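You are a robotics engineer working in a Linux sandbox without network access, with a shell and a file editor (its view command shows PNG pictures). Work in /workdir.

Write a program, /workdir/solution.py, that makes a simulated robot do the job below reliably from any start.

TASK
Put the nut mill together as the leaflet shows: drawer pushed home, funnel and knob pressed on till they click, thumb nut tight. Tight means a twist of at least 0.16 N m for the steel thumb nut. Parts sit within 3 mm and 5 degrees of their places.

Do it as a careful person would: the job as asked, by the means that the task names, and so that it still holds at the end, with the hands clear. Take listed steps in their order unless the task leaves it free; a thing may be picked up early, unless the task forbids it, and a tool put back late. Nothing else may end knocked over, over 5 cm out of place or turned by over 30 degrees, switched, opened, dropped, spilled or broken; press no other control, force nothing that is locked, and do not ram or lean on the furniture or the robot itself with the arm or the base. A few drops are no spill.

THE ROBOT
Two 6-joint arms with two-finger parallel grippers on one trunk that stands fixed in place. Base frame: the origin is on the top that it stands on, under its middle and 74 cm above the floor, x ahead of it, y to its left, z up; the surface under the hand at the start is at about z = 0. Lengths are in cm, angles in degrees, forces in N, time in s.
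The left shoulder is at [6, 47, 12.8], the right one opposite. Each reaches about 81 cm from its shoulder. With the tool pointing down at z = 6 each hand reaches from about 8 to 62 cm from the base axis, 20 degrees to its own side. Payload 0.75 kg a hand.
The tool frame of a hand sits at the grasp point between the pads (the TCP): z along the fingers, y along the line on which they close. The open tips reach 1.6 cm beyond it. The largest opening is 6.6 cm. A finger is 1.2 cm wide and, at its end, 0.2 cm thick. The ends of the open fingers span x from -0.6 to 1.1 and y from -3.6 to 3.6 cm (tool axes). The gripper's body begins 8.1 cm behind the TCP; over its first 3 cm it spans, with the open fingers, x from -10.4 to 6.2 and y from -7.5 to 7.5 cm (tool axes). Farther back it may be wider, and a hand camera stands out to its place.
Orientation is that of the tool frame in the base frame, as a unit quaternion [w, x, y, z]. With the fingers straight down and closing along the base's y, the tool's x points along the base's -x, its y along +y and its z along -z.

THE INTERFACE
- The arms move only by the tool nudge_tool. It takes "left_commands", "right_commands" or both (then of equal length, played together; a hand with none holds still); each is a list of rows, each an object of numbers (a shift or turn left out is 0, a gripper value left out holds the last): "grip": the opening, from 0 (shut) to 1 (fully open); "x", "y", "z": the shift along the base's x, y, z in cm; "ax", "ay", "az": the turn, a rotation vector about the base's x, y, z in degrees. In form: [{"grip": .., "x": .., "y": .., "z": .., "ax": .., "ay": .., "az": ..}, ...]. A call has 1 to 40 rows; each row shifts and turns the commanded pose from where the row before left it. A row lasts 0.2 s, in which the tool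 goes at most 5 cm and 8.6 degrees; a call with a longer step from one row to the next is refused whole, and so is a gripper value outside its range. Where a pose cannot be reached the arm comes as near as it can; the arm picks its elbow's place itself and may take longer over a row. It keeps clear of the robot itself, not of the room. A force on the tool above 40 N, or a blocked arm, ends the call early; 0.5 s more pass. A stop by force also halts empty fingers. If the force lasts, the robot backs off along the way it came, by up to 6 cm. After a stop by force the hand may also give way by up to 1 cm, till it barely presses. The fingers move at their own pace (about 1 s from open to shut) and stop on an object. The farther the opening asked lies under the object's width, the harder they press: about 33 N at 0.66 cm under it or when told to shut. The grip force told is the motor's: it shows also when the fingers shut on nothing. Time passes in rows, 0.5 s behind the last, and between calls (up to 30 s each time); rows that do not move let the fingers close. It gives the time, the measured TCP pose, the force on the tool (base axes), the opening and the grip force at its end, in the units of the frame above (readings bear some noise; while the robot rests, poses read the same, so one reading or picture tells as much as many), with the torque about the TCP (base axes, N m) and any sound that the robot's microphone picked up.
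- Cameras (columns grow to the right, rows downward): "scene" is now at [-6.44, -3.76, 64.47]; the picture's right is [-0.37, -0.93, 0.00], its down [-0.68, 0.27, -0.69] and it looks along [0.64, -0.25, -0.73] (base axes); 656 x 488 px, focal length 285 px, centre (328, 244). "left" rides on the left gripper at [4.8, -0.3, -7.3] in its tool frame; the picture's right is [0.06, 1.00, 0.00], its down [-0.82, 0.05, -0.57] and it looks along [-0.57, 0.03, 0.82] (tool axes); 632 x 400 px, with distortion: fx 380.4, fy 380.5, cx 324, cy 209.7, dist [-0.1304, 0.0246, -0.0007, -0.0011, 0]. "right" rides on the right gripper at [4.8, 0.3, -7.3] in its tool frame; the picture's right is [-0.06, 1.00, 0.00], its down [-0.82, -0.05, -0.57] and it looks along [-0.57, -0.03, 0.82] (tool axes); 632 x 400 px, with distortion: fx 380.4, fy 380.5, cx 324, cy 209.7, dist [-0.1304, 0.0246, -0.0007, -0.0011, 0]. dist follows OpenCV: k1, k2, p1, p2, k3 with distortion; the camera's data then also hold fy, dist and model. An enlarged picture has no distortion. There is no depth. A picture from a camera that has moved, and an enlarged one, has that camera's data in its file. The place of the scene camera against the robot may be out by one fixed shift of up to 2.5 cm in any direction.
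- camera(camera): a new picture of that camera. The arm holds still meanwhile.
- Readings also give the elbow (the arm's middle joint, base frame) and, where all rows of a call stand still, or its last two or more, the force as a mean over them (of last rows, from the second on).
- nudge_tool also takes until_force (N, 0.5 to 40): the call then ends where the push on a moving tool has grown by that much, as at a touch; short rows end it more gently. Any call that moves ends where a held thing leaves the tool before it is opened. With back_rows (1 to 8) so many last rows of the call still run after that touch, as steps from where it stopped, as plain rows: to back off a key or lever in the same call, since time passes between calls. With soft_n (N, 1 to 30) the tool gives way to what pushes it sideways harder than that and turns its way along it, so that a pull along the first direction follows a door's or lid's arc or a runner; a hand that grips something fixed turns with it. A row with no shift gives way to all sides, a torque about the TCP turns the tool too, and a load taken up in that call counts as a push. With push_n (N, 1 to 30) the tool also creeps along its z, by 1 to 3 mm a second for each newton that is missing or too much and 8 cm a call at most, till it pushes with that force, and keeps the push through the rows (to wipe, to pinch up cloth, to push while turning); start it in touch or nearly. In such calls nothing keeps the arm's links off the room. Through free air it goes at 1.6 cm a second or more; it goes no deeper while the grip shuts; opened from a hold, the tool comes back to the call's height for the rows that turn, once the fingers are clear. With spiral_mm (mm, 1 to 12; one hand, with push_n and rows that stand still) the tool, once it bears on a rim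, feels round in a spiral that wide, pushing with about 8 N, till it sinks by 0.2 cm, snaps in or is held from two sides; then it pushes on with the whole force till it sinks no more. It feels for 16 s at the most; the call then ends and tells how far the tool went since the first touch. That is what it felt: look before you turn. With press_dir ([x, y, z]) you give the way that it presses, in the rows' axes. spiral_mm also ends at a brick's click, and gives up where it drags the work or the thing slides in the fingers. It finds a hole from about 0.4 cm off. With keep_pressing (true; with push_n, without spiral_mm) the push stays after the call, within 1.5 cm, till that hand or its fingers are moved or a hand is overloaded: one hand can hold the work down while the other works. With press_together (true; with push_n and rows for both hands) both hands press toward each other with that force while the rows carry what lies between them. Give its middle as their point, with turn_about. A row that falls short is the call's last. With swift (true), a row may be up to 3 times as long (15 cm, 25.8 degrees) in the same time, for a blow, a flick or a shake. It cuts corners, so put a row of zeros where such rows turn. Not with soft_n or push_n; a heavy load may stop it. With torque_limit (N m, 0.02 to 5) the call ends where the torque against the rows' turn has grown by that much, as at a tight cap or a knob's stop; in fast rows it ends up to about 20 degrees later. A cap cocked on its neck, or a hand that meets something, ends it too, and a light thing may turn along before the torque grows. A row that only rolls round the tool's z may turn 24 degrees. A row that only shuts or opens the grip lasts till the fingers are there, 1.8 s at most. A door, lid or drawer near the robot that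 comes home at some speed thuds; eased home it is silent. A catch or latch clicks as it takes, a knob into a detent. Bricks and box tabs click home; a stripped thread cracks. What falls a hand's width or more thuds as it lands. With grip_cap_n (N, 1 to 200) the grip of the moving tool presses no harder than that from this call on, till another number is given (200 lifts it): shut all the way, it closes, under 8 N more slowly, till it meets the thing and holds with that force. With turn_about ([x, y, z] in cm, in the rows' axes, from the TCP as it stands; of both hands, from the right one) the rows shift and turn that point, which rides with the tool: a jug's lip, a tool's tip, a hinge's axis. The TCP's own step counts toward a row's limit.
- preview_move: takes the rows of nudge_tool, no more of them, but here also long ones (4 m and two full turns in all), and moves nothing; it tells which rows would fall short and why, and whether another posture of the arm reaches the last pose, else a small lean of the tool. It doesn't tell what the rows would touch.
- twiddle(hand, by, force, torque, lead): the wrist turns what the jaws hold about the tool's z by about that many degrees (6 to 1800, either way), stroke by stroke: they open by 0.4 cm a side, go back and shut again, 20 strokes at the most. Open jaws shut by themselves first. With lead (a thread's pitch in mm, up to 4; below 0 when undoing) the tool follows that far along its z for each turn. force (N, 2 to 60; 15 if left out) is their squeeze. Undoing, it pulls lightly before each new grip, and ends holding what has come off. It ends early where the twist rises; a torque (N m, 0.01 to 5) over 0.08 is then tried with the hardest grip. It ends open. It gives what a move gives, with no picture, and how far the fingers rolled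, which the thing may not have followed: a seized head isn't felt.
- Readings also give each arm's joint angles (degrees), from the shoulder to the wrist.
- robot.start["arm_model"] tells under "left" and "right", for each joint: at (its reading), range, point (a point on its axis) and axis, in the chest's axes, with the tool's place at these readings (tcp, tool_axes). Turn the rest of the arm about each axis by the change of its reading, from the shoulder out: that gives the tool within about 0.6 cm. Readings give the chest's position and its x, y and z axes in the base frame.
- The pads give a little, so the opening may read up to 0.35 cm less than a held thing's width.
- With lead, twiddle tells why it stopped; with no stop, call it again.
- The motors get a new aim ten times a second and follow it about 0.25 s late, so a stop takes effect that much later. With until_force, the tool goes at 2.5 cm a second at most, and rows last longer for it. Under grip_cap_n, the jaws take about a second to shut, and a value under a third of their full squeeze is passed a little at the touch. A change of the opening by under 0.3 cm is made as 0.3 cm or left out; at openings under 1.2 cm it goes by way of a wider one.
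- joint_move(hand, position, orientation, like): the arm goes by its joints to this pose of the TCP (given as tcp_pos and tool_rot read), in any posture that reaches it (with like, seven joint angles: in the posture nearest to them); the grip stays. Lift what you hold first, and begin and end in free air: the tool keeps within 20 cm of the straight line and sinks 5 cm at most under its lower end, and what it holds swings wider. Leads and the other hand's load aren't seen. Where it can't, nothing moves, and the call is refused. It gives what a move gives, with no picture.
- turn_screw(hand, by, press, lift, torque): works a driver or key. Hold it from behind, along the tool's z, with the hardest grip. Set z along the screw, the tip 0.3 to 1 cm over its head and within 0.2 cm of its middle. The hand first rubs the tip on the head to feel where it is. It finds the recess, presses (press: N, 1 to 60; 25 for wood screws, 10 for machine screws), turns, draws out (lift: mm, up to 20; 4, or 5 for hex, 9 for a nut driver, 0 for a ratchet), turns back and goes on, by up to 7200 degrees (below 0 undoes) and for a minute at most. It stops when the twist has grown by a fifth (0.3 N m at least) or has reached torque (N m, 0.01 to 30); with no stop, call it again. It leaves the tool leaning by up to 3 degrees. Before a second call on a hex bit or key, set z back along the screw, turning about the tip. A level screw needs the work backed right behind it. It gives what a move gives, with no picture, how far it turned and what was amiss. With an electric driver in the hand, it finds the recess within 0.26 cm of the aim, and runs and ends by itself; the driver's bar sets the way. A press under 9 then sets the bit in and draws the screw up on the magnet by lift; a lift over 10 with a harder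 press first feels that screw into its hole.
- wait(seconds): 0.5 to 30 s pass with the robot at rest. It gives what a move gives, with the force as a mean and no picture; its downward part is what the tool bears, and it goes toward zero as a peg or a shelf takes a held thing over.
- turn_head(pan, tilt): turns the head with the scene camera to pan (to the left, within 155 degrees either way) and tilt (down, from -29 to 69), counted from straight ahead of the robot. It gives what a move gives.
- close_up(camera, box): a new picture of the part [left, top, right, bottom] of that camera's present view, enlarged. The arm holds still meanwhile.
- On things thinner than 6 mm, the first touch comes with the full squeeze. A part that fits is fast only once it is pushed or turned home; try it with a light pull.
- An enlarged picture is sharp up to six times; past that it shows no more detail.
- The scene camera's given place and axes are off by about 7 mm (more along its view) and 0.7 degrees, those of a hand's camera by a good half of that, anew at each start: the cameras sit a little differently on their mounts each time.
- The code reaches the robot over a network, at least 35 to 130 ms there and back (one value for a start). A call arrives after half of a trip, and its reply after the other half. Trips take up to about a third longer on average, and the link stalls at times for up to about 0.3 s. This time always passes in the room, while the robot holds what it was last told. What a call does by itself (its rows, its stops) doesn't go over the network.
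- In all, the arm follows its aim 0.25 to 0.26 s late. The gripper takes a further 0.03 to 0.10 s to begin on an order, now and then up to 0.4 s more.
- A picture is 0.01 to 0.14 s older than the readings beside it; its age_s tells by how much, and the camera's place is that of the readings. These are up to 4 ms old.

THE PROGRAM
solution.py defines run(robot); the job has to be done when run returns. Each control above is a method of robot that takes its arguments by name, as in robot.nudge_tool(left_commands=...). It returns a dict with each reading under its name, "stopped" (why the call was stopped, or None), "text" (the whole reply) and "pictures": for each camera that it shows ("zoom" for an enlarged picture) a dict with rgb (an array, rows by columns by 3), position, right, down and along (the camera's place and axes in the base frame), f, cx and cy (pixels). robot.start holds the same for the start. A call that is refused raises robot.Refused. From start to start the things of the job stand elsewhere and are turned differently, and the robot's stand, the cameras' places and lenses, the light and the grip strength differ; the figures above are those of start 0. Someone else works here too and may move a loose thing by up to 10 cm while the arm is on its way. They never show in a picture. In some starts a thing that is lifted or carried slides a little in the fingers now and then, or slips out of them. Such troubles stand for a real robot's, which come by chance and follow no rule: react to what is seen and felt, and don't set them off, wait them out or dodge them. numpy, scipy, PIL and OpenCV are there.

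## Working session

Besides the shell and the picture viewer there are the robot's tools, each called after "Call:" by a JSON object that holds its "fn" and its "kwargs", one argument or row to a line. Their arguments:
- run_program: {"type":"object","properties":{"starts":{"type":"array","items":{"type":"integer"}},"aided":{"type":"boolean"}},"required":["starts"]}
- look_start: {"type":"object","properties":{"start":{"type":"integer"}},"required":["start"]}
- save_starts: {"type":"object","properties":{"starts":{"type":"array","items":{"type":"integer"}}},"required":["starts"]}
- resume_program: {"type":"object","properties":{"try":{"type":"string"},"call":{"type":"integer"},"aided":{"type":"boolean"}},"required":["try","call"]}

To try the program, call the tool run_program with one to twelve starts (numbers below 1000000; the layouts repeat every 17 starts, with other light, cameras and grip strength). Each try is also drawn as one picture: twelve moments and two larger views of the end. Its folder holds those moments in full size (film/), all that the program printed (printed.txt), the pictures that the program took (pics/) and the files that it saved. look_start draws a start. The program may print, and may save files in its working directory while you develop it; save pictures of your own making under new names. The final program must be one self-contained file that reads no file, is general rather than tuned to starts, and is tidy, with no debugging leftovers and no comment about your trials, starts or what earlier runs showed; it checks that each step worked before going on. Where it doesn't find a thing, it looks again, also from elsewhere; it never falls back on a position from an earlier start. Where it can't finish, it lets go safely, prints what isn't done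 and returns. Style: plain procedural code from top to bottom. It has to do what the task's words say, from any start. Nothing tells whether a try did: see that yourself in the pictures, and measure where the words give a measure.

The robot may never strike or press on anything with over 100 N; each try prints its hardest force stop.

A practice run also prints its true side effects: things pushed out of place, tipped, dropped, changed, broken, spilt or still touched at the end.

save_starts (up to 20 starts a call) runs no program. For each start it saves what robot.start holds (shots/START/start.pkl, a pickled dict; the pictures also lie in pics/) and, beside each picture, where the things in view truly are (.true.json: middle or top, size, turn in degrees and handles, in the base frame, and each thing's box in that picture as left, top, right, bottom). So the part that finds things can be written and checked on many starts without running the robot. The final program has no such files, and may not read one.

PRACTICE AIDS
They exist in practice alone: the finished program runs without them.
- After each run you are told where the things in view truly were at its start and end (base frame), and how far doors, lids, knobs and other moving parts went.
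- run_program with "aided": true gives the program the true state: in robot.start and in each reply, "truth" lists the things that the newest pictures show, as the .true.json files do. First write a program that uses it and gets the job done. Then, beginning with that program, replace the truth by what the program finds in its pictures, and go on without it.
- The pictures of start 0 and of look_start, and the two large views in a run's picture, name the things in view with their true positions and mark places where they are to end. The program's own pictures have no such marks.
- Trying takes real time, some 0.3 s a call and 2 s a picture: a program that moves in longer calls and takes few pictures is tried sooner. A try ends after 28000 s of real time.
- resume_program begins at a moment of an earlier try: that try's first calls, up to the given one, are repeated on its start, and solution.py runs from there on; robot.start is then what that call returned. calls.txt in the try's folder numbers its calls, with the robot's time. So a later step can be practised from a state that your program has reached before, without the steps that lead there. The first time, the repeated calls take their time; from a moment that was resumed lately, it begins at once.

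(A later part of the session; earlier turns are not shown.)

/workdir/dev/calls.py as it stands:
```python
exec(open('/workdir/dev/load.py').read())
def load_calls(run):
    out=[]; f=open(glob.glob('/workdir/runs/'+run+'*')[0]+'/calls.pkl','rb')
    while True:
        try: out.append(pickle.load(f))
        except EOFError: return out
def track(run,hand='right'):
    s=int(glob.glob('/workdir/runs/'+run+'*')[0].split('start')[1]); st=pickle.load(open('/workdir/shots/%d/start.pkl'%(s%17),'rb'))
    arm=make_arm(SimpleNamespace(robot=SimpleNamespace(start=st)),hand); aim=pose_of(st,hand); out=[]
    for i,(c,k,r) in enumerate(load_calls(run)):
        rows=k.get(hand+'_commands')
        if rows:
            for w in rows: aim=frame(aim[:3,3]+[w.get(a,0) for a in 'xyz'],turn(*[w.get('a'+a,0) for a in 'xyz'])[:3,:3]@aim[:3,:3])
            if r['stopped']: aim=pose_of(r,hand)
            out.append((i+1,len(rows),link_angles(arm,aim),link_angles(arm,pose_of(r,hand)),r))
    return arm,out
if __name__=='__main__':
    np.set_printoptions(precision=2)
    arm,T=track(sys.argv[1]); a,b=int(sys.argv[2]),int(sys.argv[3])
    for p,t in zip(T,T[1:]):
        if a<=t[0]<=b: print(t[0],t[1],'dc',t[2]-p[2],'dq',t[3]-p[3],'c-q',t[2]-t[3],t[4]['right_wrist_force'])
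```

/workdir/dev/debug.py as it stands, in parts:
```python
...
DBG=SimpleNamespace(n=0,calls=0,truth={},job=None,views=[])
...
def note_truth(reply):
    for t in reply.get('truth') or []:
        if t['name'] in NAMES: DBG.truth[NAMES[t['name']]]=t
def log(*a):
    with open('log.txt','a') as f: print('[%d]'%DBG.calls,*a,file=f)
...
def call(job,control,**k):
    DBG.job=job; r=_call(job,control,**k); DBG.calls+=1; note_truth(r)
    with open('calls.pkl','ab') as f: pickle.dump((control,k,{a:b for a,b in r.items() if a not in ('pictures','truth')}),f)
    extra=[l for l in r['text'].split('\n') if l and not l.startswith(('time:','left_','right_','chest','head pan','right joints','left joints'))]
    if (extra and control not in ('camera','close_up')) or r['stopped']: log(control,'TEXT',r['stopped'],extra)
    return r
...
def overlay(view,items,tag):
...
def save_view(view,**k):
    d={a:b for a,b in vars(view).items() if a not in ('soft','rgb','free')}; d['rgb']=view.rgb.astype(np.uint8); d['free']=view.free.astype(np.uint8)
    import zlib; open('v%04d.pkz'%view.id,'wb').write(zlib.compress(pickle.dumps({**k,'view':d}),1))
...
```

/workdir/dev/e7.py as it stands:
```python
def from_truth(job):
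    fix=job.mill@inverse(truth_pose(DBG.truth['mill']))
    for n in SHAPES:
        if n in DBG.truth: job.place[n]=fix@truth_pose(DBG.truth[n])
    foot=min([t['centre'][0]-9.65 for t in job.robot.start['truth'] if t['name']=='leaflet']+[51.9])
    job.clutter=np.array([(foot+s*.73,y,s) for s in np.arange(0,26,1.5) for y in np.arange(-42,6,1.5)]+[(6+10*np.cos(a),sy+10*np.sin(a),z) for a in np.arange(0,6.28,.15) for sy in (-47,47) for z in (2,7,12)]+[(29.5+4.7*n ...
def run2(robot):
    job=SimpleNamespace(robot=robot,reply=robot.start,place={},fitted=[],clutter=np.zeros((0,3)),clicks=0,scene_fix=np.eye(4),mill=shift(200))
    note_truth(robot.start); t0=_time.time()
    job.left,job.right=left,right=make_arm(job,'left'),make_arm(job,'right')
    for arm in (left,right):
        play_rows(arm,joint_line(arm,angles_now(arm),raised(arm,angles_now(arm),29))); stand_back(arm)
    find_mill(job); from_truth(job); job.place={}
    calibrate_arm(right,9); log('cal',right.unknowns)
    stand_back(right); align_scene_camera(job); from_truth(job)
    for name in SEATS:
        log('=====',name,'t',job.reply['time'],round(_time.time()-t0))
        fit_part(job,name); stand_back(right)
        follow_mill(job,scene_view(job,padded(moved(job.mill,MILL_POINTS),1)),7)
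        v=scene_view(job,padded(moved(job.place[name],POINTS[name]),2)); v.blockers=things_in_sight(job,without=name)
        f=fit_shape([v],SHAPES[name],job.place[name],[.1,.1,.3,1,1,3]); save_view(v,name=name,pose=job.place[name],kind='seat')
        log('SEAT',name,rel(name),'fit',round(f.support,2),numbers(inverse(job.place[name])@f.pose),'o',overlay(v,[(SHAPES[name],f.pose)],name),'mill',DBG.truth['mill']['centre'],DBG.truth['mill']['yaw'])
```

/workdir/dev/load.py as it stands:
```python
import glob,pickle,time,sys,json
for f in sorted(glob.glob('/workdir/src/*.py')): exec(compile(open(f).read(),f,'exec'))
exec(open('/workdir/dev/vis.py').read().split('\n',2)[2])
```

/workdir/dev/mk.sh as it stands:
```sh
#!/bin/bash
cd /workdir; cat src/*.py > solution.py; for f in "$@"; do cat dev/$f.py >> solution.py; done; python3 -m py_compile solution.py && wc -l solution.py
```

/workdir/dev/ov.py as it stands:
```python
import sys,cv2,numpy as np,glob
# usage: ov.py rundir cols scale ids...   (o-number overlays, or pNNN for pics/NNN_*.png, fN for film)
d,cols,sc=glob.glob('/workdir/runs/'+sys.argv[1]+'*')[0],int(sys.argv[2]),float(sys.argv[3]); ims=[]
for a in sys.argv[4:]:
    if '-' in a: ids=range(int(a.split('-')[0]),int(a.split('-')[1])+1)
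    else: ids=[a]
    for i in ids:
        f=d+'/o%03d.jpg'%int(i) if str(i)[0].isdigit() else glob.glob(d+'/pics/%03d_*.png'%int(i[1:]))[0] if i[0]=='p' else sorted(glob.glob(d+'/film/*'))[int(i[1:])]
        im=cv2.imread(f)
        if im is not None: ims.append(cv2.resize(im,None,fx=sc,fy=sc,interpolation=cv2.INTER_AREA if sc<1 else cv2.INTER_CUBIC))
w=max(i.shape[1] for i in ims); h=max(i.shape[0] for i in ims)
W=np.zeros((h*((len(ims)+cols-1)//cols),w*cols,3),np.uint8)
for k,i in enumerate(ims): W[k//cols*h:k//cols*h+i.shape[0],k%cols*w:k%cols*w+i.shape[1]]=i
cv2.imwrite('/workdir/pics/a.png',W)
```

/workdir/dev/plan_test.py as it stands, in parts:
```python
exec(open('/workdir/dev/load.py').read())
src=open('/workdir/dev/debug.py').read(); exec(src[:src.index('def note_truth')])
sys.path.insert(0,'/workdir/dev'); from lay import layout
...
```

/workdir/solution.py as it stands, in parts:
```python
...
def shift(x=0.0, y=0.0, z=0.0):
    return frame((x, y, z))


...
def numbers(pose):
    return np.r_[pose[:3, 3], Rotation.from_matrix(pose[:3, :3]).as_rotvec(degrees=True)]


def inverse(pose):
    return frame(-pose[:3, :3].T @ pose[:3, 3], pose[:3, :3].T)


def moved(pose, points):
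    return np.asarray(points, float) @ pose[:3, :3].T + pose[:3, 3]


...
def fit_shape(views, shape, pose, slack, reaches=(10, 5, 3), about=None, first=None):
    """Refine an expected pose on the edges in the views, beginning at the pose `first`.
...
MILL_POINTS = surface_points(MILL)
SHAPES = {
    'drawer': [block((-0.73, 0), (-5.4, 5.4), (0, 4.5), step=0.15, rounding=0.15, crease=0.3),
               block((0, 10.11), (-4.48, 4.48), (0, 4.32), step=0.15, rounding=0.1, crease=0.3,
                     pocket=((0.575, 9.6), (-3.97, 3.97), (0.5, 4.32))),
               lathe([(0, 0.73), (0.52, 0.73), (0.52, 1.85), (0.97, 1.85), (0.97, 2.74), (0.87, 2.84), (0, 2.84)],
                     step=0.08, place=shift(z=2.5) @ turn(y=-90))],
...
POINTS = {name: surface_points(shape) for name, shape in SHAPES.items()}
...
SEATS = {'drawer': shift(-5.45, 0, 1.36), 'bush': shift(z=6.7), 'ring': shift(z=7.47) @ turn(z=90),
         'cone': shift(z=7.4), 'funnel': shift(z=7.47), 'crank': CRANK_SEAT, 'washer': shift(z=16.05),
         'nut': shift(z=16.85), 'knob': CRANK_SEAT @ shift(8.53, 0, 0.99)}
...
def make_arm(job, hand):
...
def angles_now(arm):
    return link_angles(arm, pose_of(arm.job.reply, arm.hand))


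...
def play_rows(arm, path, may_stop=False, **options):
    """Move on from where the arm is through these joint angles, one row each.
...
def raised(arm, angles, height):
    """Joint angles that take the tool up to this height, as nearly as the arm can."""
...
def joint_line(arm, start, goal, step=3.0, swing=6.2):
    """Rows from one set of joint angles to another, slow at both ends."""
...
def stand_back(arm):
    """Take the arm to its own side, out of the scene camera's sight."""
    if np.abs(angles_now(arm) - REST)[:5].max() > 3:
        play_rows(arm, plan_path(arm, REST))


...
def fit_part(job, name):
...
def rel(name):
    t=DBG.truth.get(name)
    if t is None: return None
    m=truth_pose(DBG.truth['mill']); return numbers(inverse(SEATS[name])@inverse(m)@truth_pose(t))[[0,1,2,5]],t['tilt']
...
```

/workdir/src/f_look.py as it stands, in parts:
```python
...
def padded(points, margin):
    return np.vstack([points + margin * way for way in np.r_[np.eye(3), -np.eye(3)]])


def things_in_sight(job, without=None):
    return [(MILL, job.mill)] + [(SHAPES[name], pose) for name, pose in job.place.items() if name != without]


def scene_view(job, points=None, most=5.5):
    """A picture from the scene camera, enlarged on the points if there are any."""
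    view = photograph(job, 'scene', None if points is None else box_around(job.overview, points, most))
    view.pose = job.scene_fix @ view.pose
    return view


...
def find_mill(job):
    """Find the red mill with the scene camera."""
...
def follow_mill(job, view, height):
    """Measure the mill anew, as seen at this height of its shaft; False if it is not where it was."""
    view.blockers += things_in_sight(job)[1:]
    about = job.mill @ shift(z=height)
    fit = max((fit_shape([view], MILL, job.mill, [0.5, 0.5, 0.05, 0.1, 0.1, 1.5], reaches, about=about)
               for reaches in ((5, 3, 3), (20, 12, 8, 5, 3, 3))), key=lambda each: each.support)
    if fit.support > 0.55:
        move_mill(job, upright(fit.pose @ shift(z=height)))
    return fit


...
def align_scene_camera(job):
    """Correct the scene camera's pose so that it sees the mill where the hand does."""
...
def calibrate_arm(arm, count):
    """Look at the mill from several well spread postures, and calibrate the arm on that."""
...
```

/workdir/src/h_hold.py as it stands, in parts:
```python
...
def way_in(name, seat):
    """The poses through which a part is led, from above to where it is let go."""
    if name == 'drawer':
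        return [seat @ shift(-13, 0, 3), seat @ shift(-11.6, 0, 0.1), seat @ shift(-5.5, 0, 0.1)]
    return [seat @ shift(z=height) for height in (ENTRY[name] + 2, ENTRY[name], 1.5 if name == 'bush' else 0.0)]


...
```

Call:
{"fn": "run_program", "kwargs": {
  "starts": [0],
  "aided": true
}}

```text
start 0: the simulator could not run this start; take another
```

```bash
cd /workdir && cat runs/017_start0/log.txt | cut -c1-200 | sed 's/  */ /g' | grep -v "\] g "
```

```text
[29] cal [ 0.009 0.007 -0.438 -0.167 -0.053 0.002 -0.304 -0.078 -0.466 -0.32 -0.141 0.014 0.014 -0.034 -0.267 -2.426 -1.581 1.52 -0.872 -0.807 -0.164]
[32] ===== drawer t 71.3 44
[32] take right drawer cost 0.0 [ 67.182 38.773 67.502 2.545 75.473 -13.703]
[34] fit_near drawer 0.83 673 [ 0.011 0.198 -0.089 -0.579] o 1
[37] settle True 1 [ 0.012 0.016 -0.167]
[41] settle True 3 [0.053 0.035 0.147]
[44] grip drawer w 1.21 0.77 431 [ 0.001 -0.14 -0.023 -0.462 0.007 -0.44 ] o 2
[46] grip drawer w 1.21 0.8 430 [ 0.008 -0.011 0.014 0.41 0.028 0.049] o 3
[47] mill right 1.0 24 0.13 0.09 -0.19 o 4
[56] settle True 7 [-0.068 -0.011 -0.117]
[61] advance True 5 0.17 0.01 -0.01 F -4.00 -6.80 -1.60 part z 1.45
[67] advance True 6 0.19 -0.06 -0.04 F -5.60 -6.70 -0.90 part z 1.40
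[73] settle True 1 [-0.063 -0.084 -0.14 ]
[82] advance True 9 0.10 0.12 0.01 F -4.60 -6.10 2.00 
[87] advance False 5 -0.76 0.46 0.03 F -3.90 8.60 -1.40 
[91] mill scene 0.87 805 -0.14 -0.09 0.21 o 5
[92] SEAT drawer (array([-0.134, -0.167, 0.04 , 0. ]), 0) fit 0.86 [-0.086 -0.095 -0.002 0.124 1.047 -0.143] o 6 mill [33.6, -17.5, 9.2] -94.0
[92] ===== bush t 153.9 102
[92] Traceback (most recent call last):
 File "solution.py", line 1389, in run
 try: run2(robot)
 ~~~~^^^^^^^
 File "solution.py", line 1450, in run2
 fit_part(job,name); stand_back(right)
 ~~~~~~~~^^^^^^^^^^
 File "solution.py", line 1329, in fit_part
 relay(job, name)
 ~~~~~^^^^^^^^^^^
 File "solution.py", line 1212, in relay
 arm, grasp, spot = plan_relay(job, name)
 ~~~~~~~~~~^^^^^^^^^^^
 File "solution.py", line 1396, in g
 r=f(*a,**k)
 File "solution.py", line 1104, in plan_relay
 raise Trouble(f'neither hand can get at the {name}')
<run_path>.Trouble: neither hand can get at the bush
```

```bash
cd /workdir && ls runs | tail -3 && ls runs/017_start0 | head -30 && tail -5 runs/017_start0/calls.txt 2>/dev/null | cut -c1-200; cat runs/017_start0/printed.txt 2>/dev/null | tail -5; python3 dev/ov.py 017 3 0.65 4 5 6
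```

```text
015_start0
016_start0
017_start0
calls.pkl
log.txt
o001.jpg
o002.jpg
o003.jpg
o004.jpg
o005.jpg
o006.jpg
pics
printed.txt
solution.py
v0034.pkz
v0044.pkz
v0046.pkz
v0092.pkz
    r=f(*a,**k)
  File "solution.py", line 1104, in plan_relay
    raise Trouble(f'neither hand can get at the {name}')
<run_path>.Trouble: neither hand can get at the bush
```

View /workdir/pics/a.png

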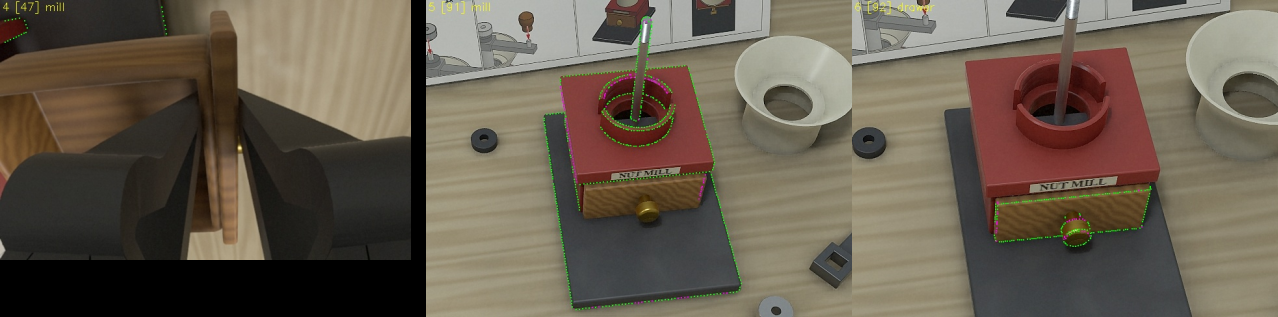

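```bash
cd /workdir && python3 - <<'EOF'
p='src/h_hold.py'; s=open(p).read()
s=s.replace("1.5 if name == 'bush' else 0.0","2.7 if name == 'bush' else 0.0")
open(p,'w').write(s)
p='src/f_look.py'; s=open(p).read()
s=s.replace("    if fit.support > 0.55:\n        move_mill","    if fit.support > 0.55 and fit.count > 200:\n        move_mill")
open(p,'w').write(s)
open('dev/debug.py','a').write('''
def dump_job(job,tag):
    import copy,zlib,base64
    j=copy.copy(job); j.robot=None; j.reply={k:v for k,v in job.reply.items() if k not in ('pictures','truth')}
    strip=lambda v:SimpleNamespace(**{k:x for k,x in vars(v).items() if k not in ('rgb','soft','free')})
    j.overview=strip(job.overview)
    for h in ('left','right'):
        a=copy.copy(getattr(job,h)); a.job=j; a.lens=strip(a.lens); setattr(j,h,a)
    open('job_%s_%d.txt'%(tag,DBG.calls),'w').write(base64.b64encode(zlib.compress(pickle.dumps((j,DBG.truth,DBG.calls)))).decode())
def load_job(robot):
    import zlib,base64
    job,DBG.truth,DBG.calls=pickle.loads(zlib.decompress(base64.b64decode(RESUME))); job.robot=robot; return job
RESUME=None
''')
p='dev/e7.py'; s=open(p).read()
i=s.index('def run2')
s=s[:i]+'''def run2(robot):
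    t0=_time.time()
    if RESUME: job=load_job(robot); right=job.right
    else:
        job=SimpleNamespace(robot=robot,reply=robot.start,place={},fitted=[],clutter=np.zeros((0,3)),clicks=0,scene_fix=np.eye(4),mill=shift(200))
        note_truth(robot.start)
        job.left,job.right=left,right=make_arm(job,'left'),make_arm(job,'right')
        for arm in (left,right):
            play_rows(arm,joint_line(arm,angles_now(arm),raised(arm,angles_now(arm),29))); stand_back(arm)
        find_mill(job); from_truth(job); job.place={}
        calibrate_arm(right,9); log('cal',right.unknowns)
        stand_back(right); align_scene_camera(job); from_truth(job)
    for name in SEATS:
        if name in job.fitted: continue
        dump_job(job,name)
        log('=====',name,'t',job.reply['time'],round(_time.time()-t0))
        fit_part(job,name); stand_back(right)
        follow_mill(job,scene_view(job,padded(moved(job.mill,MILL_POINTS),1)),7)
        v=scene_view(job,padded(moved(job.place[name],POINTS[name]),2)); v.blockers=things_in_sight(job,without=name)
        f=fit_shape([v],SHAPES[name],job.place[name],[.1,.1,.3,1,1,3]); save_view(v,name=name,pose=job.place[name],kind='seat')
        log('SEAT',name,rel(name),'fit',round(f.support,2),numbers(inverse(job.place[name])@f.pose),'o',overlay(v,[(SHAPES[name],f.pose)],name),'mill',DBG.truth['mill']['centre'],DBG.truth['mill']['yaw'],DBG.truth[name]['foot_top_z'])
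'''
open('dev/e7.py','w').write(s)
open('dev/res.sh','w').write('''#!/bin/bash
# usage: res.sh RUN tag  -> appends the saved job to solution.py and prints the call number
f=$(ls /workdir/runs/$1*/job_$2_*.txt | head -1); echo "RESUME='$(cat $f)'" >> /workdir/solution.py; echo $f
''')
open('dev/lg.sh','w').write('''#!/bin/bash
cat /workdir/runs/$1*/log.txt | cut -c1-220 | sed 's/  */ /g' | grep -v "\\] g "
''')
EOF
chmod +x dev/*.sh; dev/mk.sh debug hooks e7
```

```text
1472 solution.py
```

Call:
{"fn": "run_program", "kwargs": {
  "starts": [0],
  "aided": true
}}

```text
start 0: the program ran to its end; ended at 766 s after 484 calls; force stops 2, the hardest at 46 N; side effects: none; picture: runs/018_start0/film.png
truly, at the start (base frame, cm): red mill body middle [33.6, -17.5, 9.2], turned -94.0 degrees; wooden mill drawer middle [28.9, 3.1, 2.3], turned -100.0 degrees; toothed ring middle [47.5, 10.5, 1.5], turned -2.0 degrees; brass bush middle [32.3, 13.6, 0.5], turned -131.0 degrees; grinding cone middle [37.2, 14.9, 4.3], turned -84.0 degrees; iron crank middle [25.3, -36.6, 1.1], turned -56.0 degrees; black washer middle [43.5, -4.6, 0.4], turned -29.0 degrees; cream feed funnel middle [40.2, -34.2, 3.2], turned 100.0 degrees; wooden crank knob middle [39.2, -48.7, 1.6], turned 163.0 degrees; steel thumb nut middle [19.1, -26.2, 0.8], turned -89.0 degrees; green hopper lid middle [29.5, 23.0, 1.6], turned 90.0 degrees; leaflet middle [61.5, -15.9, 13.3], turned -89.0 degrees; hopper middle [44.5, 33.0, 3.9], turned 90.0 degrees; green portion slide middle [29.5, 35.3, 1.6], turned 0.0 degrees; steel spout middle [38.7, 42.7, 2.0], turned 90.0 degrees; long sleeve middle [46.0, 46.5, 5.6], turned 90.0 degrees
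truly, at the end (base frame, cm): red mill body middle [33.6, -17.5, 9.2], turned -94.0 degrees; wooden mill drawer middle [35.5, -17.8, 3.7], turned -94.0 degrees; toothed ring middle [37.5, -17.8, 9.0], turned -94.0 degrees; grinding cone middle [37.5, -17.8, 12.0], turned 4.0 degrees; iron crank middle [37.7, -21.9, 15.8], turned -86.0 degrees; black washer middle [37.5, -17.8, 16.9], turned 4.0 degrees; cream feed funnel middle [37.5, -17.8, 10.7], turned 91.0 degrees; wooden crank knob middle [38.0, -26.5, 16.8], turned -174.0 degrees; steel thumb nut middle [37.5, -17.8, 18.7], turned 14.0 degrees; long sleeve middle [46.0, 46.5, 5.6], turned 90.0 degrees; steel spout middle [38.7, 42.7, 2.0], turned 90.0 degrees; filler base middle [27.5, 55.5, 8.7], turned -90.0 degrees; green portion slide middle [29.5, 35.3, 1.6], turned 0.0 degrees; hopper middle [44.5, 33.0, 3.9], turned 90.0 degrees; long sleeve middle [46.0, 64.5, 5.6], turned 90.0 degrees; peg board middle [46.0, 55.5, 1.5], turned -90.0 degrees
```

```bash
cd /workdir && ls runs | tail -1; dev/lg.sh 018 | tail -n +17
```

```text
018_start0
[92] SEAT drawer (array([-0.134, -0.167, 0.04 , 0. ]), 0) fit 0.91 [-0.081 -0.101 -0.014 0.154 1.029 -0.115] o 6 mill [33.6, -17.5, 9.2] -94.0 [1.4, 5.9]
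[92] ===== bush t 154.2 97
[92] relay bush left [14.992 -9.002] 150.0
[103] relay bush left [14.992 -9.002] 150.0
[103] take left bush cost 0.0 [-52.921 23.703 98.851 2.534 56.306 -41.529]
[105] fit_near bush 0.84 364 [ 0.087 -0.193 -0.011 0. ] o 7
[110] settle True 3 [-0.001 0.001 -0.292]
[112] settle True 1 [ 0.011 -0.022 0.031]
[115] grip bush w 1.43 0.89 359 [ 0.019 -0.001 -0.024 -0.022 0.271 0. ] o 8
[117] grip bush w 1.43 0.85 355 [-0.003 0. 0.007 -0.039 -0.016 -0. ] o 9
[122] advance True 4 0.02 -0.04 0.06 F 1.20 -11.70 6.60 part z 0.05
[125] take right bush cost 0.0 [ 76.558 17.912 107.989 2.546 55.737 -0.202]
[128] fit_near bush 0.9 371 [-0.141 -0.237 -0.055 0. ] o 10
[131] settle True 1 [-0.059 -0.132 -0.18 ]
[133] settle True 1 [ 0.018 0.032 -0.03 ]
[136] grip bush w 1.43 0.86 347 [-0.013 0.004 0.009 0.351 0.319 0. ] o 11
[138] grip bush w 1.43 0.85 348 [ 0.006 -0.001 -0.012 0.146 -0.118 -0. ] o 12
[139] mill right 0.89 372 0.02 -0.01 -0.22 o 13
[140] advance True 0 0.12 0.33 -0.14 F 7.50 7.40 5.10 part z 19.56
[142] advance True 2 0.09 -0.15 -0.16 F 10.70 9.50 4.70 part z 18.69
[147] settle True 5 [0.02 0.057 0.121]
[152] advance True 5 -0.04 -0.06 -0.00 F 3.30 2.90 3.90 part z 17.95
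[163] advance True 11 -0.05 -0.07 -0.13 F 4.00 4.10 4.90 part z 9.27
[167] mill scene 0.91 780 -0.02 0.01 0.21 o 14
[168] SEAT bush (array([ 0.011, -0.027, 0. , 108. ]), 0) fit 0.94 [ 0.006 -0.001 -0.054 0.055 0.018 0. ] o 15 mill [33.6, -17.5, 9.2] -94.0 [6.7, 7.7]
[168] ===== ring t 260.3 168
[168] relay ring left [15. -9.] 0.0
[168] take left ring cost 0.0 [-42.688 47.047 53.029 2.493 78.756 4.783]
[171] fit_near ring 0.82 690 [-0.172 0.137 -0.097 -1.149] o 16
[174] settle True 1 [-0.072 0.098 -0.069]
[175] settle True 0 [ 0.089 -0.03 0.062]
[178] grip ring w 5.5 0.81 668 [-0.013 0. -0.024 -0.15 -0.302 -1.042] o 17
[180] grip ring w 5.5 0.82 665 [-0.001 -0.001 -0.002 0.035 0.033 0.027] o 18
[184] advance True 3 0.04 -0.01 0.06 F 1.80 -13.10 8.70 part z 0.06
[187] take right ring cost 0.0 [ 76.814 15.826 106.899 2.539 58.912 -44.75 ]
[190] fit_near ring 0.78 717 [ 0.241 0.167 -0.118 0.011] o 19
[192] settle True 0 [-0.058 -0.12 0.229]
[193] settle True 0 [-0.034 -0.085 0.089]
[196] grip ring w 5.54 0.81 659 [-0.019 0.005 -0.034 0.424 -0.041 0.282] o 20
[198] grip ring w 5.54 0.81 662 [ 0.003 0. -0.001 0.034 -0.012 0.037] o 21
[199] mill right 0.87 247 0.01 -0.02 -0.32 o 22
[209] advance True 9 -0.03 0.05 -0.19 F 1.10 1.10 1.10 part z 10.44
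[211] advance True 2 0.05 -0.01 0.05 F 1.10 1.10 1.90 part z 9.83
[211] settle True 0 [ 0.054 -0.003 0.098]
[214] advance True 3 0.03 -0.02 -0.03 F 1.80 3.80 2.10 part z 8.85
[216] advance True 2 0.03 -0.02 0.04 F 4.00 3.80 9.70 part z 7.51
[220] mill scene 0.91 677 -0.02 0.02 0.32 o 23
[221] SEAT ring (array([ -0.127, -0.018, 0.03 , -180. ]), 0) fit 0.83 [ 0.051 0.033 -0.045 -0.431 0.169 1.102] o 24 mill [33.6, -17.5, 9.2] -94.0 [7.5, 10.5]
[221] ===== cone t 344.0 220
[221] relay cone left [15. -9.] 0.0
[221] take left cone cost 0.0 [-47.157 23.246 88.915 2.509 66.683 -7.725]
[223] fit_near cone 0.82 417 [-0.144 -0.155 -0.007 -0.694] o 25
[226] settle True 1 [-0.104 0.073 -0.299]
[231] settle True 4 [ 0.02 -0.006 -0.132]
[234] grip cone w 2.16 0.76 464 [ 0.001 0.001 -0.039 0.283 -0.446 0.152] o 26
[236] grip cone w 2.13 0.72 452 [-0.003 -0. 0.099 -0.107 0.006 -3.95 ] o 27
[237] advance True 0 -0.10 -0.01 0.08 F 2.60 -18.80 0.00 part z 0.07
[240] take right cone cost 0.0 [ 76.736 13.244 104.079 2.53 64.314 -0.068]
[242] fit_near cone 0.76 430 [ 0.111 0.03 -0.051 0.309] o 28
[244] settle True 0 [ 0.095 -0.088 0.14 ]
[246] settle True 1 [-0.049 0.014 -0.078]
[249] grip cone w 2.0 0.71 435 [-0.045 0.005 -0.044 0.044 -0.884 -6.863] o 29
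[251] grip cone w 2.0 0.33 445 [ 0.027 -0.009 0.088 0.038 0.675 -1.157] o 30
[252] mill right 0.88 187 0.00 0.00 0.00 o 31
[253] advance True 0 0.26 0.39 -0.34 F 11.90 11.80 8.70 part z 19.36
[254] advance True 1 0.10 -0.02 0.07 F 13.10 12.70 4.90 part z 18.92
[255] settle True 1 [ 0.026 -0.023 0.094]
[258] advance True 3 -0.06 -0.12 -0.14 F 10.90 9.80 3.20 part z 17.81
[267] advance False 9 -0.03 -0.10 4.76 F 8.80 8.30 4.70 part z 12.15
[271] mill scene 0.89 594 -0.00 -0.00 -0.00 o 32
[272] SEAT cone (array([ 0.011, -0.027, 0.3 , 1. ]), 0) fit 0.92 [0.044 0.063 0.259 0.155 0.088 0.047] o 33 mill [33.6, -17.5, 9.2] -94.0 [7.7, 16.4]
[272] ===== funnel t 419.3 277
[272] take right funnel cost 0.0 [ 43.047 -2.804 135.234 -45.757 43.659 7.38 ]
[275] fit_near funnel 0.73 876 [0.04 0.121 0.065 0. ] o 34
[278] settle True 1 [-0.017 0.149 -0.038]
[280] settle True 1 [-0.076 -0.015 -0.072]
[283] grip funnel w 0.2 0.48 659 [ 0.408 0.017 0.154 -0.731 -1.594 0.148] o 35
[285] grip funnel w 0.2 0.56 679 [ 0.047 0.043 0.026 0.362 -0.509 0.071] o 36
[286] mill right 0.79 184 0.00 0.00 0.00 o 37
[296] advance True 9 0.04 -0.03 -0.16 F 0.40 1.70 3.90 part z 10.48
[299] advance True 3 -0.10 -0.01 -0.11 F -1.40 -2.10 1.20 part z 9.64
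[300] settle True 1 [-0.043 -0.001 -0.098]
[303] advance True 3 0.00 0.09 -0.03 F -0.30 1.20 3.50 part z 8.84
[306] advance False 3 -0.12 0.08 0.15 F -1.10 4.40 13.80 part z 7.70
[313] settle True 2 [ 0.011 -0.056 -0.144]
[317] advance False 4 -0.05 -0.02 1.22 F 2.60 1.40 15.90 
[320] nudge_tool TEXT None ['heard: snap']
[324] nudge_tool TEXT stopped in row 2 (right hand): the force on the tool passed its limit at 46 N (the readings are from after the stop); the commanded pose is now the measured one ['stops so far: 1, the hardest at 46 
[325] nudge_tool TEXT None ['stops so far: 1, the hardest at 46 N']
[326] nudge_tool TEXT None ['stops so far: 1, the hardest at 46 N']
[327] mill scene 0.84 374 0.05 -0.00 0.01 o 38
[328] SEAT funnel (array([ 0.011, -0.027, 0.03 , 95. ]), 0) fit 0.85 [ 0.012 0.032 0.032 0.007 -0.031 -0.003] o 39 mill [33.6, -17.5, 9.2] -94.0 [7.5, 13.9]
[328] ===== crank t 491.5 331
[328] take right crank cost 0.0 [ 37.356 -8.906 144.726 2.62 45.931 -87.688]
[329] nudge_tool TEXT None ['stops so far: 1, the hardest at 46 N']
[330] nudge_tool TEXT None ['stops so far: 1, the hardest at 46 N']
[331] fit_near crank 0.84 301 [-0.032 0.054 0.077 -0.136] o 40
[332] nudge_tool TEXT None ['stops so far: 1, the hardest at 46 N']
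[333] nudge_tool TEXT None ['stops so far: 1, the hardest at 46 N']
[334] nudge_tool TEXT None ['stops so far: 1, the hardest at 46 N']
[335] nudge_tool TEXT None ['stops so far: 1, the hardest at 46 N']
[335] settle True 2 [-0.053 0.068 -0.214]
[336] nudge_tool TEXT None ['stops so far: 1, the hardest at 46 N']
[337] nudge_tool TEXT None ['stops so far: 1, the hardest at 46 N']
[338] nudge_tool TEXT None ['stops so far: 1, the hardest at 46 N']
[338] settle True 2 [-0.019 0.038 -0.144]
[339] nudge_tool TEXT None ['stops so far: 1, the hardest at 46 N']
[340] nudge_tool TEXT None ['stops so far: 1, the hardest at 46 N']
[341] grip crank w 2.95 0.72 332 [ 0.082 0.001 -0.011 0.526 1.314 0.067] o 41
[342] nudge_tool TEXT None ['stops so far: 1, the hardest at 46 N']
[343] grip crank w 2.95 0.76 331 [-0.001 0.002 0.004 -0.098 -0.05 -0.208] o 42
[344] mill right 0.98 43 0.00 0.00 0.00 o 43
[345] nudge_tool TEXT None ['stops so far: 1, the hardest at 46 N']
[346] nudge_tool TEXT None ['stops so far: 1, the hardest at 46 N']
[347] nudge_tool TEXT None ['stops so far: 1, the hardest at 46 N']
[347] advance True 2 -0.05 -0.12 -0.09 F 10.90 9.70 1.70 part z 17.17
[348] nudge_tool TEXT None ['stops so far: 1, the hardest at 46 N']
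[349] nudge_tool TEXT None ['stops so far: 1, the hardest at 46 N']
[350] nudge_tool TEXT None ['stops so far: 1, the hardest at 46 N']
[351] nudge_tool TEXT None ['stops so far: 1, the hardest at 46 N']
[352] nudge_tool TEXT None ['stops so far: 1, the hardest at 46 N']
[353] nudge_tool TEXT None ['stops so far: 1, the hardest at 46 N']
[354] nudge_tool TEXT None ['stops so far: 1, the hardest at 46 N']
[354] advance True 7 -0.02 0.06 -0.14 F 5.90 4.40 2.10 part z 16.27
[354] settle True 0 [-0.025 0.055 -0.089]
[355] nudge_tool TEXT None ['stops so far: 1, the hardest at 46 N']
[356] nudge_tool TEXT None ['stops so far: 1, the hardest at 46 N']
[356] advance True 2 -0.04 -0.07 -0.11 F 8.10 6.80 1.00 part z 15.40
[357] nudge_tool TEXT None ['stops so far: 1, the hardest at 46 N']
[357] advance False 1 0.01 -0.13 0.40 F 5.00 4.10 10.80 part z 15.04
[358] nudge_tool TEXT None ['stops so far: 1, the hardest at 46 N']
[359] nudge_tool TEXT None ['stops so far: 1, the hardest at 46 N']
[360] nudge_tool TEXT None ['stops so far: 1, the hardest at 46 N']
[361] mill scene 0.84 376 0.00 0.00 0.00 o 44
[362] SEAT crank (array([ 0.081, 0.098, -0.34 , -0. ]), 4) fit 0.71 [ 0.021 0.049 0.294 0.038 2.177 -1.009] o 45 mill [33.6, -17.5, 9.2] -94.0 [14.3, 17.3]
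[362] ===== washer t 535.0 361
[362] take right washer cost 0.0 [47.064 52.22 46.661 2.546 82.839 30.172]
[363] nudge_tool TEXT None ['stops so far: 1, the hardest at 46 N']
[364] nudge_tool TEXT None ['stops so far: 1, the hardest at 46 N']
[365] fit_near washer 0.82 481 [ 0.019 -0.04 0.079 0. ] o 46
[366] nudge_tool TEXT None ['stops so far: 1, the hardest at 46 N']
[367] nudge_tool TEXT None ['stops so far: 1, the hardest at 46 N']
[368] nudge_tool TEXT None ['stops so far: 1, the hardest at 46 N']
[368] settle True 1 [ 0.027 0.114 -0.118]
[369] nudge_tool TEXT None ['stops so far: 1, the hardest at 46 N']
[369] settle True 0 [-0.027 0.007 0.016]
[370] nudge_tool TEXT None ['stops so far: 1, the hardest at 46 N']
[371] nudge_tool TEXT None ['stops so far: 1, the hardest at 46 N']
[372] grip washer w 2.42 0.82 517 [-0.011 0.003 0.032 0.239 -0.101 -0. ] o 47
[373] nudge_tool TEXT None ['stops so far: 1, the hardest at 46 N']
[374] grip washer w 2.42 0.82 513 [-0.001 0. 0. -0.035 0.006 -0. ] o 48
[375] mill right 0.76 62 0.00 0.00 0.00 o 49
[376] nudge_tool TEXT None ['stops so far: 1, the hardest at 46 N']
[377] nudge_tool TEXT None ['stops so far: 1, the hardest at 46 N']
[378] nudge_tool TEXT None ['stops so far: 1, the hardest at 46 N']
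[378] advance True 2 -0.01 0.01 -0.05 F 9.30 7.80 3.90 part z 19.65
[379] nudge_tool TEXT None ['stops so far: 1, the hardest at 46 N']
[380] nudge_tool TEXT None ['stops so far: 1, the hardest at 46 N']
[381] nudge_tool TEXT None ['stops so far: 1, the hardest at 46 N']
[381] advance True 3 -0.07 -0.03 -0.19 F 7.00 6.30 4.80 part z 18.66
[382] nudge_tool TEXT None ['stops so far: 1, the hardest at 46 N']
[382] settle True 1 [-0.035 -0.055 -0.139]
[383] nudge_tool TEXT None ['stops so far: 1, the hardest at 46 N']
[384] nudge_tool TEXT None ['stops so far: 1, the hardest at 46 N']
[384] advance True 2 -0.00 -0.08 0.01 F 5.80 5.80 3.60 part z 17.96
[385] nudge_tool TEXT None ['stops so far: 1, the hardest at 46 N']
[386] nudge_tool TEXT None ['stops so far: 1, the hardest at 46 N']
[387] nudge_tool TEXT None ['stops so far: 1, the hardest at 46 N']
[387] advance False 3 -0.10 0.05 0.39 F 5.80 4.00 12.40 part z 16.44
[388] nudge_tool TEXT None ['stops so far: 1, the hardest at 46 N']
[389] nudge_tool TEXT None ['stops so far: 1, the hardest at 46 N']
[390] nudge_tool TEXT None ['stops so far: 1, the hardest at 46 N']
[391] mill scene 0.85 367 -0.00 -0.00 -0.00 o 50
[392] SEAT washer (array([-0.081, -0.134, 0.25 , 1. ]), 3) fit 0.87 [ 0.005 -0.057 0.281 0.548 -0.173 0.015] o 51 mill [33.6, -17.5, 9.2] -94.0 [16.3, 17.3]
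[392] ===== nut t 574.0 392
[392] take right nut cost 0.0 [ 55.544 -4.782 139.941 2.61 46.536 -6.491]
[393] nudge_tool TEXT None ['stops so far: 1, the hardest at 46 N']
[394] nudge_tool TEXT None ['stops so far: 1, the hardest at 46 N']
[395] fit_near nut 0.76 361 [-0.023 0.078 -0.048 0. ] o 52
[396] nudge_tool TEXT None ['stops so far: 1, the hardest at 46 N']
[397] nudge_tool TEXT None ['stops so far: 1, the hardest at 46 N']
[398] nudge_tool TEXT None ['stops so far: 1, the hardest at 46 N']
[398] settle True 1 [-0.016 -0.045 0.002]
[399] nudge_tool TEXT None ['stops so far: 1, the hardest at 46 N']
[400] nudge_tool TEXT None ['stops so far: 1, the hardest at 46 N']
[401] nudge_tool TEXT None ['stops so far: 1, the hardest at 46 N']
[402] nudge_tool TEXT None ['stops so far: 1, the hardest at 46 N']
[403] nudge_tool TEXT None ['stops so far: 1, the hardest at 46 N']
[403] settle True 4 [-0.028 -0.016 -0.013]
[404] nudge_tool TEXT None ['stops so far: 1, the hardest at 46 N']
[405] nudge_tool TEXT None ['stops so far: 1, the hardest at 46 N']
[406] grip nut w 2.88 0.79 438 [-0.04 0.008 -0.028 -0.118 0.445 -0.007] o 53
[407] nudge_tool TEXT None ['stops so far: 1, the hardest at 46 N']
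[408] grip nut w 2.88 0.75 441 [ 0.007 -0.001 0.02 -0.041 0.161 0.001] o 54
[409] mill right 0.9 41 0.00 0.00 0.00 o 55
[410] nudge_tool TEXT None ['stops so far: 1, the hardest at 46 N']
[410] advance True 0 0.41 0.19 -0.27 F 8.80 7.50 4.70 part z 19.43
[411] nudge_tool TEXT None ['stops so far: 1, the hardest at 46 N']
[412] nudge_tool TEXT None ['stops so far: 1, the hardest at 46 N']
[412] advance True 2 -0.05 0.11 -0.01 F 11.00 8.90 3.60 part z 18.84
[413] nudge_tool TEXT None ['stops so far: 1, the hardest at 46 N']
[414] nudge_tool TEXT None ['stops so far: 1, the hardest at 46 N']
[414] settle True 2 [0.012 0.029 0.055]
[415] nudge_tool TEXT None ['stops so far: 1, the hardest at 46 N']
[416] nudge_tool TEXT None ['stops so far: 1, the hardest at 46 N']
[417] nudge_tool TEXT None ['stops so far: 1, the hardest at 46 N']
[418] nudge_tool TEXT None ['stops so far: 1, the hardest at 46 N']
[418] advance True 4 -0.03 -0.01 0.07 F 5.70 7.20 6.20 part z 18.02
[419] nudge_tool TEXT None ['stops so far: 1, the hardest at 46 N']
[419] advance False 1 -0.04 -0.02 1.16 F 3.50 3.70 14.50 part z 18.01
[420] twiddle TEXT the arm has no room for the strokes ['stops so far: 1, the hardest at 46 N', 'fingers rolled: 255.0', 'strokes: 6', 'stopped: the arm has no room for the strokes']
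[421] twiddle TEXT the force on the tool changed by as much as was asked; the commanded pose is now the measured one ['stops so far: 1, the hardest at 46 N', 'stopped: the force on the tool changed by as much as was aske
[422] twiddle TEXT the jaws are shut, and hold nothing ['stops so far: 1, the hardest at 46 N', 'fingers rolled: 0.0', 'strokes: 0', 'stopped: the jaws are shut, and hold nothing']
[423] nudge_tool TEXT None ['stops so far: 1, the hardest at 46 N']
[424] nudge_tool TEXT None ['stops so far: 1, the hardest at 46 N']
[425] mill scene 0.83 349 0.00 0.00 -0.00 o 56
[426] SEAT nut (array([ 0.011, -0.027, 1.05 , 18. ]), 0) fit 0.44 [-0.011 -0.001 -0.037 0.033 -0.331 0.001] o 57 mill [33.6, -17.5, 9.2] -94.0 [17.9, 19.5]
[426] ===== knob t 701.5 498
[426] take right knob cost 0.0 [ -4.024 8.82 119.19 2.527 53.852 -2.986]
[427] nudge_tool TEXT None ['stops so far: 1, the hardest at 46 N']
[428] nudge_tool TEXT None ['stops so far: 1, the hardest at 46 N']
[429] fit_near knob 0.85 178 [ 0.003 -0.058 0.003 0. ] o 58
[430] nudge_tool TEXT None ['stops so far: 1, the hardest at 46 N']
[431] nudge_tool TEXT None ['stops so far: 1, the hardest at 46 N']
[431] settle True 0 [-0.123 -0.074 0.254]
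[432] nudge_tool TEXT None ['stops so far: 1, the hardest at 46 N']
[433] nudge_tool TEXT None ['stops so far: 1, the hardest at 46 N']
[433] settle True 1 [ 0.01 0.008 -0.033]
[434] nudge_tool TEXT None ['stops so far: 1, the hardest at 46 N']
[435] nudge_tool TEXT None ['stops so far: 1, the hardest at 46 N']
[436] grip knob w 2.49 0.88 208 [ 0.012 0.003 -0.025 -0.037 -0.541 0. ] o 59
[437] nudge_tool TEXT None ['stops so far: 1, the hardest at 46 N']
[438] grip knob w 2.49 0.88 204 [ 0.008 -0.001 -0.01 0.102 -0.097 0. ] o 60
[439] mill right 0.81 58 0.00 0.00 0.00 o 61
[440] nudge_tool TEXT None ['stops so far: 1, the hardest at 46 N']
[441] nudge_tool TEXT None ['stops so far: 1, the hardest at 46 N']
[441] advance True 1 0.09 -0.07 -0.35 F 9.90 4.60 3.50 part z 17.73
[442] nudge_tool TEXT None ['stops so far: 1, the hardest at 46 N']
[443] nudge_tool TEXT None ['stops so far: 1, the hardest at 46 N']
[443] advance True 2 0.04 0.09 -0.13 F 9.30 5.20 3.50 part z 17.10
[444] nudge_tool TEXT None ['stops so far: 1, the hardest at 46 N']
[445] nudge_tool TEXT None ['stops so far: 1, the hardest at 46 N']
[446] nudge_tool TEXT None ['stops so far: 1, the hardest at 46 N']
[447] nudge_tool TEXT None ['stops so far: 1, the hardest at 46 N']
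[448] nudge_tool TEXT None ['stops so far: 1, the hardest at 46 N']
[449] nudge_tool TEXT None ['stops so far: 1, the hardest at 46 N']
[450] nudge_tool TEXT None ['stops so far: 1, the hardest at 46 N']
[451] nudge_tool TEXT None ['stops so far: 1, the hardest at 46 N']
[452] nudge_tool TEXT None ['stops so far: 1, the hardest at 46 N']
[452] settle True 9 [ 0.039 0.051 -0.067]
[453] nudge_tool TEXT None ['stops so far: 1, the hardest at 46 N']
[454] nudge_tool TEXT None ['stops so far: 1, the hardest at 46 N']
[455] nudge_tool TEXT None ['stops so far: 1, the hardest at 46 N']
[456] nudge_tool TEXT None ['stops so far: 1, the hardest at 46 N']
[457] nudge_tool TEXT None ['stops so far: 1, the hardest at 46 N']
[457] advance True 5 -0.03 -0.07 0.04 F 0.80 1.00 4.20 part z 16.37
[458] nudge_tool TEXT None ['stops so far: 1, the hardest at 46 N']
[458] advance True 1 0.00 -0.06 -0.01 F 2.00 -0.30 4.10 part z 15.62
[459] nudge_tool TEXT None ['stops so far: 1, the hardest at 46 N']
[460] nudge_tool TEXT None ['stops so far: 1, the hardest at 46 N']
[461] nudge_tool TEXT None ['stops so far: 1, the hardest at 46 N']
[462] nudge_tool TEXT None ['stops so far: 1, the hardest at 46 N']
[463] nudge_tool TEXT None ['stops so far: 1, the hardest at 46 N']
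[464] nudge_tool TEXT None ['stops so far: 1, the hardest at 46 N']
[464] settle True 1 [-0.028 0.003 -0.067]
[465] nudge_tool TEXT None ['stops so far: 1, the hardest at 46 N']
[466] nudge_tool TEXT None ['stops so far: 1, the hardest at 46 N']
[467] nudge_tool TEXT None ['stops so far: 1, the hardest at 46 N']
[468] nudge_tool TEXT None ['stops so far: 1, the hardest at 46 N']
[469] nudge_tool TEXT None ['stops so far: 1, the hardest at 46 N']
[470] nudge_tool TEXT None ['stops so far: 1, the hardest at 46 N']
[470] advance False 6 -0.02 0.07 0.74 F 3.80 2.50 10.70 
[471] nudge_tool TEXT None ['heard: snap', 'stops so far: 1, the hardest at 46 N']
[472] nudge_tool TEXT None ['stops so far: 1, the hardest at 46 N']
[473] nudge_tool TEXT None ['stops so far: 1, the hardest at 46 N']
[474] nudge_tool TEXT None ['stops so far: 1, the hardest at 46 N']
[475] nudge_tool TEXT None ['stops so far: 1, the hardest at 46 N']
[476] nudge_tool TEXT None ['stops so far: 1, the hardest at 46 N']
[477] nudge_tool TEXT None ['stops so far: 1, the hardest at 46 N']
[478] nudge_tool TEXT None ['stops so far: 1, the hardest at 46 N']
[479] nudge_tool TEXT None ['stops so far: 1, the hardest at 46 N']
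[480] nudge_tool TEXT stopped in row 2 (right hand): the force on the tool passed its limit at 40 N (the readings are from after the stop); the commanded pose is now the measured one ['stops so far: 2, the hardest at 46 
[481] nudge_tool TEXT None ['stops so far: 2, the hardest at 46 N']
[482] nudge_tool TEXT None ['stops so far: 2, the hardest at 46 N']
[483] mill scene 0.82 349 0.00 0.00 0.00 o 62
[484] SEAT knob (array([ 0.141, 1.117, -0.43 , -80. ]), 5) fit 0.38 [-0.005 0.015 0.154 -0.041 -0.031 -0. ] o 63 mill [33.6, -17.5, 9.2] -94.0 [15.2, 18.5]
```

```bash
cd /workdir && sed -i "s/'right joints','left joints'))\]/'right joints','left joints','stops so far'))]/" dev/debug.py && python3 dev/ov.py 018 3 0.65 30 36 39 42 45 51 54 57 63; grep -E "^\[(35[3-8]|38[3-7]|41[6-9]|45[3-8]|31[4-9]|32[0-4])\] +g " runs/018_start0/log.txt | sed 's/  */ /g'; python3 - <<'EOF'
exec(open('/workdir/dev/calls.py').read().split("if __name__")[0])
C=load_calls('018')
for i in (419,420,421,422): print(i,C[i-1][0],C[i-1][2]['text'],'\n') if i in(420,421) else print(i,C[i-1][2]['right_joint angles'],C[i-1][2]['right_tcp_pos'],C[i-1][2]['right_gripper_width'])
EOF
```

```text
[314] g -0.12 -0.01 -0.13 z 11.64 F 1 0 2 w 5.3
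[315] g -0.07 0.01 -0.15 z 11.19 F 2 1 4 w 5.3
[316] g 0.03 0.02 0.14 z 11.03 F 3 1 14 w 5.3
[317] g 0.01 -0.01 0.30 z 11.04 F 3 1 16 w 5.3
[318] g 0.02 0.01 0.30 z 11.03 F 1 2 19 w 5.3
[319] g 0.00 0.01 0.30 z 11.03 F -1 -0 22 w 5.3
[320] g -0.04 -0.08 0.21 z 10.94 F -2 -2 26 w 5.3
[321] g 0.01 -0.00 0.30 z 10.94 F -4 -4 30 w 5.3
[322] g 0.00 0.00 0.30 z 10.95 F -5 -6 34 w 5.3
[323] g 0.00 -0.00 0.30 z 10.95 F -7 -5 38 w 5.3
[324] g 0.00 0.01 0.31 z 10.96 F -1 -1 -0 w 5.3
[353] g 0.05 0.12 0.00 z 16.71 F -0 -1 1 w 2.95
[354] g -0.02 0.06 -0.14 z 16.36 F 6 4 2 w 2.95
[355] g 0.04 -0.03 -0.23 z 15.94 F 7 6 2 w 2.95
[356] g -0.07 -0.08 -0.24 z 15.49 F 8 7 1 w 2.95
[357] g 0.06 -0.05 0.34 z 15.14 F 5 4 11 w 2.95
[383] g 0.05 -0.01 -0.09 z 18.51 F 7 5 4 w 2.42
[384] g -0.02 -0.04 -0.21 z 18.09 F 6 6 4 w 2.42
[385] g -0.04 -0.03 -0.12 z 17.28 F 5 6 4 w 2.42
[386] g -0.04 0.01 0.16 z 16.74 F 2 2 4 w 2.42
[387] g -0.01 0.14 0.44 z 16.57 F 6 4 12 w 2.42
[416] g -0.11 0.04 0.01 z 18.82 F 10 9 3 w 2.88
[417] g 0.01 -0.04 0.00 z 18.62 F 3 4 2 w 2.88
[418] g -0.01 0.01 -0.10 z 18.32 F 6 7 6 w 2.88
[419] g 0.01 0.01 0.69 z 18.31 F 4 4 14 w 2.88
[453] g -0.08 -0.01 0.15 z 18.51 F 3 2 3 w 2.49
[454] g -0.08 -0.07 0.10 z 18.41 F 3 2 4 w 2.49
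[455] g -0.07 -0.03 0.10 z 18.30 F -3 -1 0 w 2.49
[456] g 0.03 -0.13 -0.06 z 18.05 F 2 2 5 w 2.49
[457] g -0.03 -0.03 -0.04 z 17.80 F 1 1 4 w 2.49
[458] g 0.03 0.01 -0.04 z 17.06 F 2 -0 4 w 2.49
419 [41.3, 13.0, 0.0, 78.4, 2.6, 88.7, -5.8] [37.36, -18.29, 19.96] 2.88
420 twiddle time: 649.9
left_tcp_pos: [31.31, 46.99, 34.08]
left_tool_rot: [0.005, -0.001, 1.0, -0.007]
left_wrist_force: [0.0, 0.1, 0.4]
left_moment: [-0.01, -0.01, 0.0]
left_gripper_width: 3.32
left_grip_force: 0.0
left_joint angles: [-0.5, -16.6, 0.0, 85.5, 0.8, 110.6, -0.2]
left_elbow: [3.12, 47.0, 43.31]
right_tcp_pos: [37.36, -18.29, 19.84]
right_tool_rot: [-0.022, 0.919, 0.393, -0.016]
right_wrist_force: [-2.5, -3.0, 0.0]
right_moment: [0.2, -0.19, 0.03]
right_gripper_width: 2.95
right_grip_force: 12.7
right_joint angles: [41.1, 13.6, 0.0, 77.9, 2.9, 89.4, 174.7]
right_elbow: [15.68, -38.6, 40.59]
chest position: [0.0, -0.0, 12.82]
chest axes: [[1.0, 0.0, 0.0], [0.0, 1.0, 0.0], [0.0, 0.0, 1.0]]
head pan, tilt: [-12.1, 59.9]
stops so far: 1, the hardest at 46 N
fingers rolled: 255.0
strokes: 6
stopped: the arm has no room for the strokes 

421 twiddle time: 689.6
left_tcp_pos: [31.31, 46.99, 34.08]
left_tool_rot: [0.005, -0.001, 1.0, -0.007]
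left_wrist_force: [-0.2, -0.3, -0.4]
left_moment: [0.0, -0.01, 0.0]
left_gripper_width: 3.32
left_grip_force: 0.0
left_joint angles: [-0.5, -16.6, 0.0, 85.5, 0.8, 110.6, -0.2]
left_elbow: [3.12, 47.0, 43.31]
right_tcp_pos: [37.5, -18.35, 23.32]
right_tool_rot: [-0.028, 0.801, 0.598, -0.015]
right_wrist_force: [-2.2, -1.6, -3.5]
right_moment: [0.08, -0.1, -0.01]
right_gripper_width: 6.56
right_grip_force: 0.1
right_joint angles: [40.8, 14.4, 0.0, 70.1, 3.3, 97.0, 147.6]
right_elbow: [15.99, -38.4, 40.39]
chest position: [0.0, -0.0, 12.82]
chest axes: [[1.0, 0.0, 0.0], [0.0, 1.0, 0.0], [0.0, 0.0, 1.0]]
head pan, tilt: [-12.1, 59.9]
stops so far: 1, the hardest at 46 N
stopped: the force on the tool changed by as much as was asked; the commanded pose is now the measured one
fingers rolled: 1.0
strokes: 1 

422 [40.8, 14.3, 0.0, 70.0, 3.1, 96.9, 147.9] [37.54, -18.36, 23.4] 0.0
```

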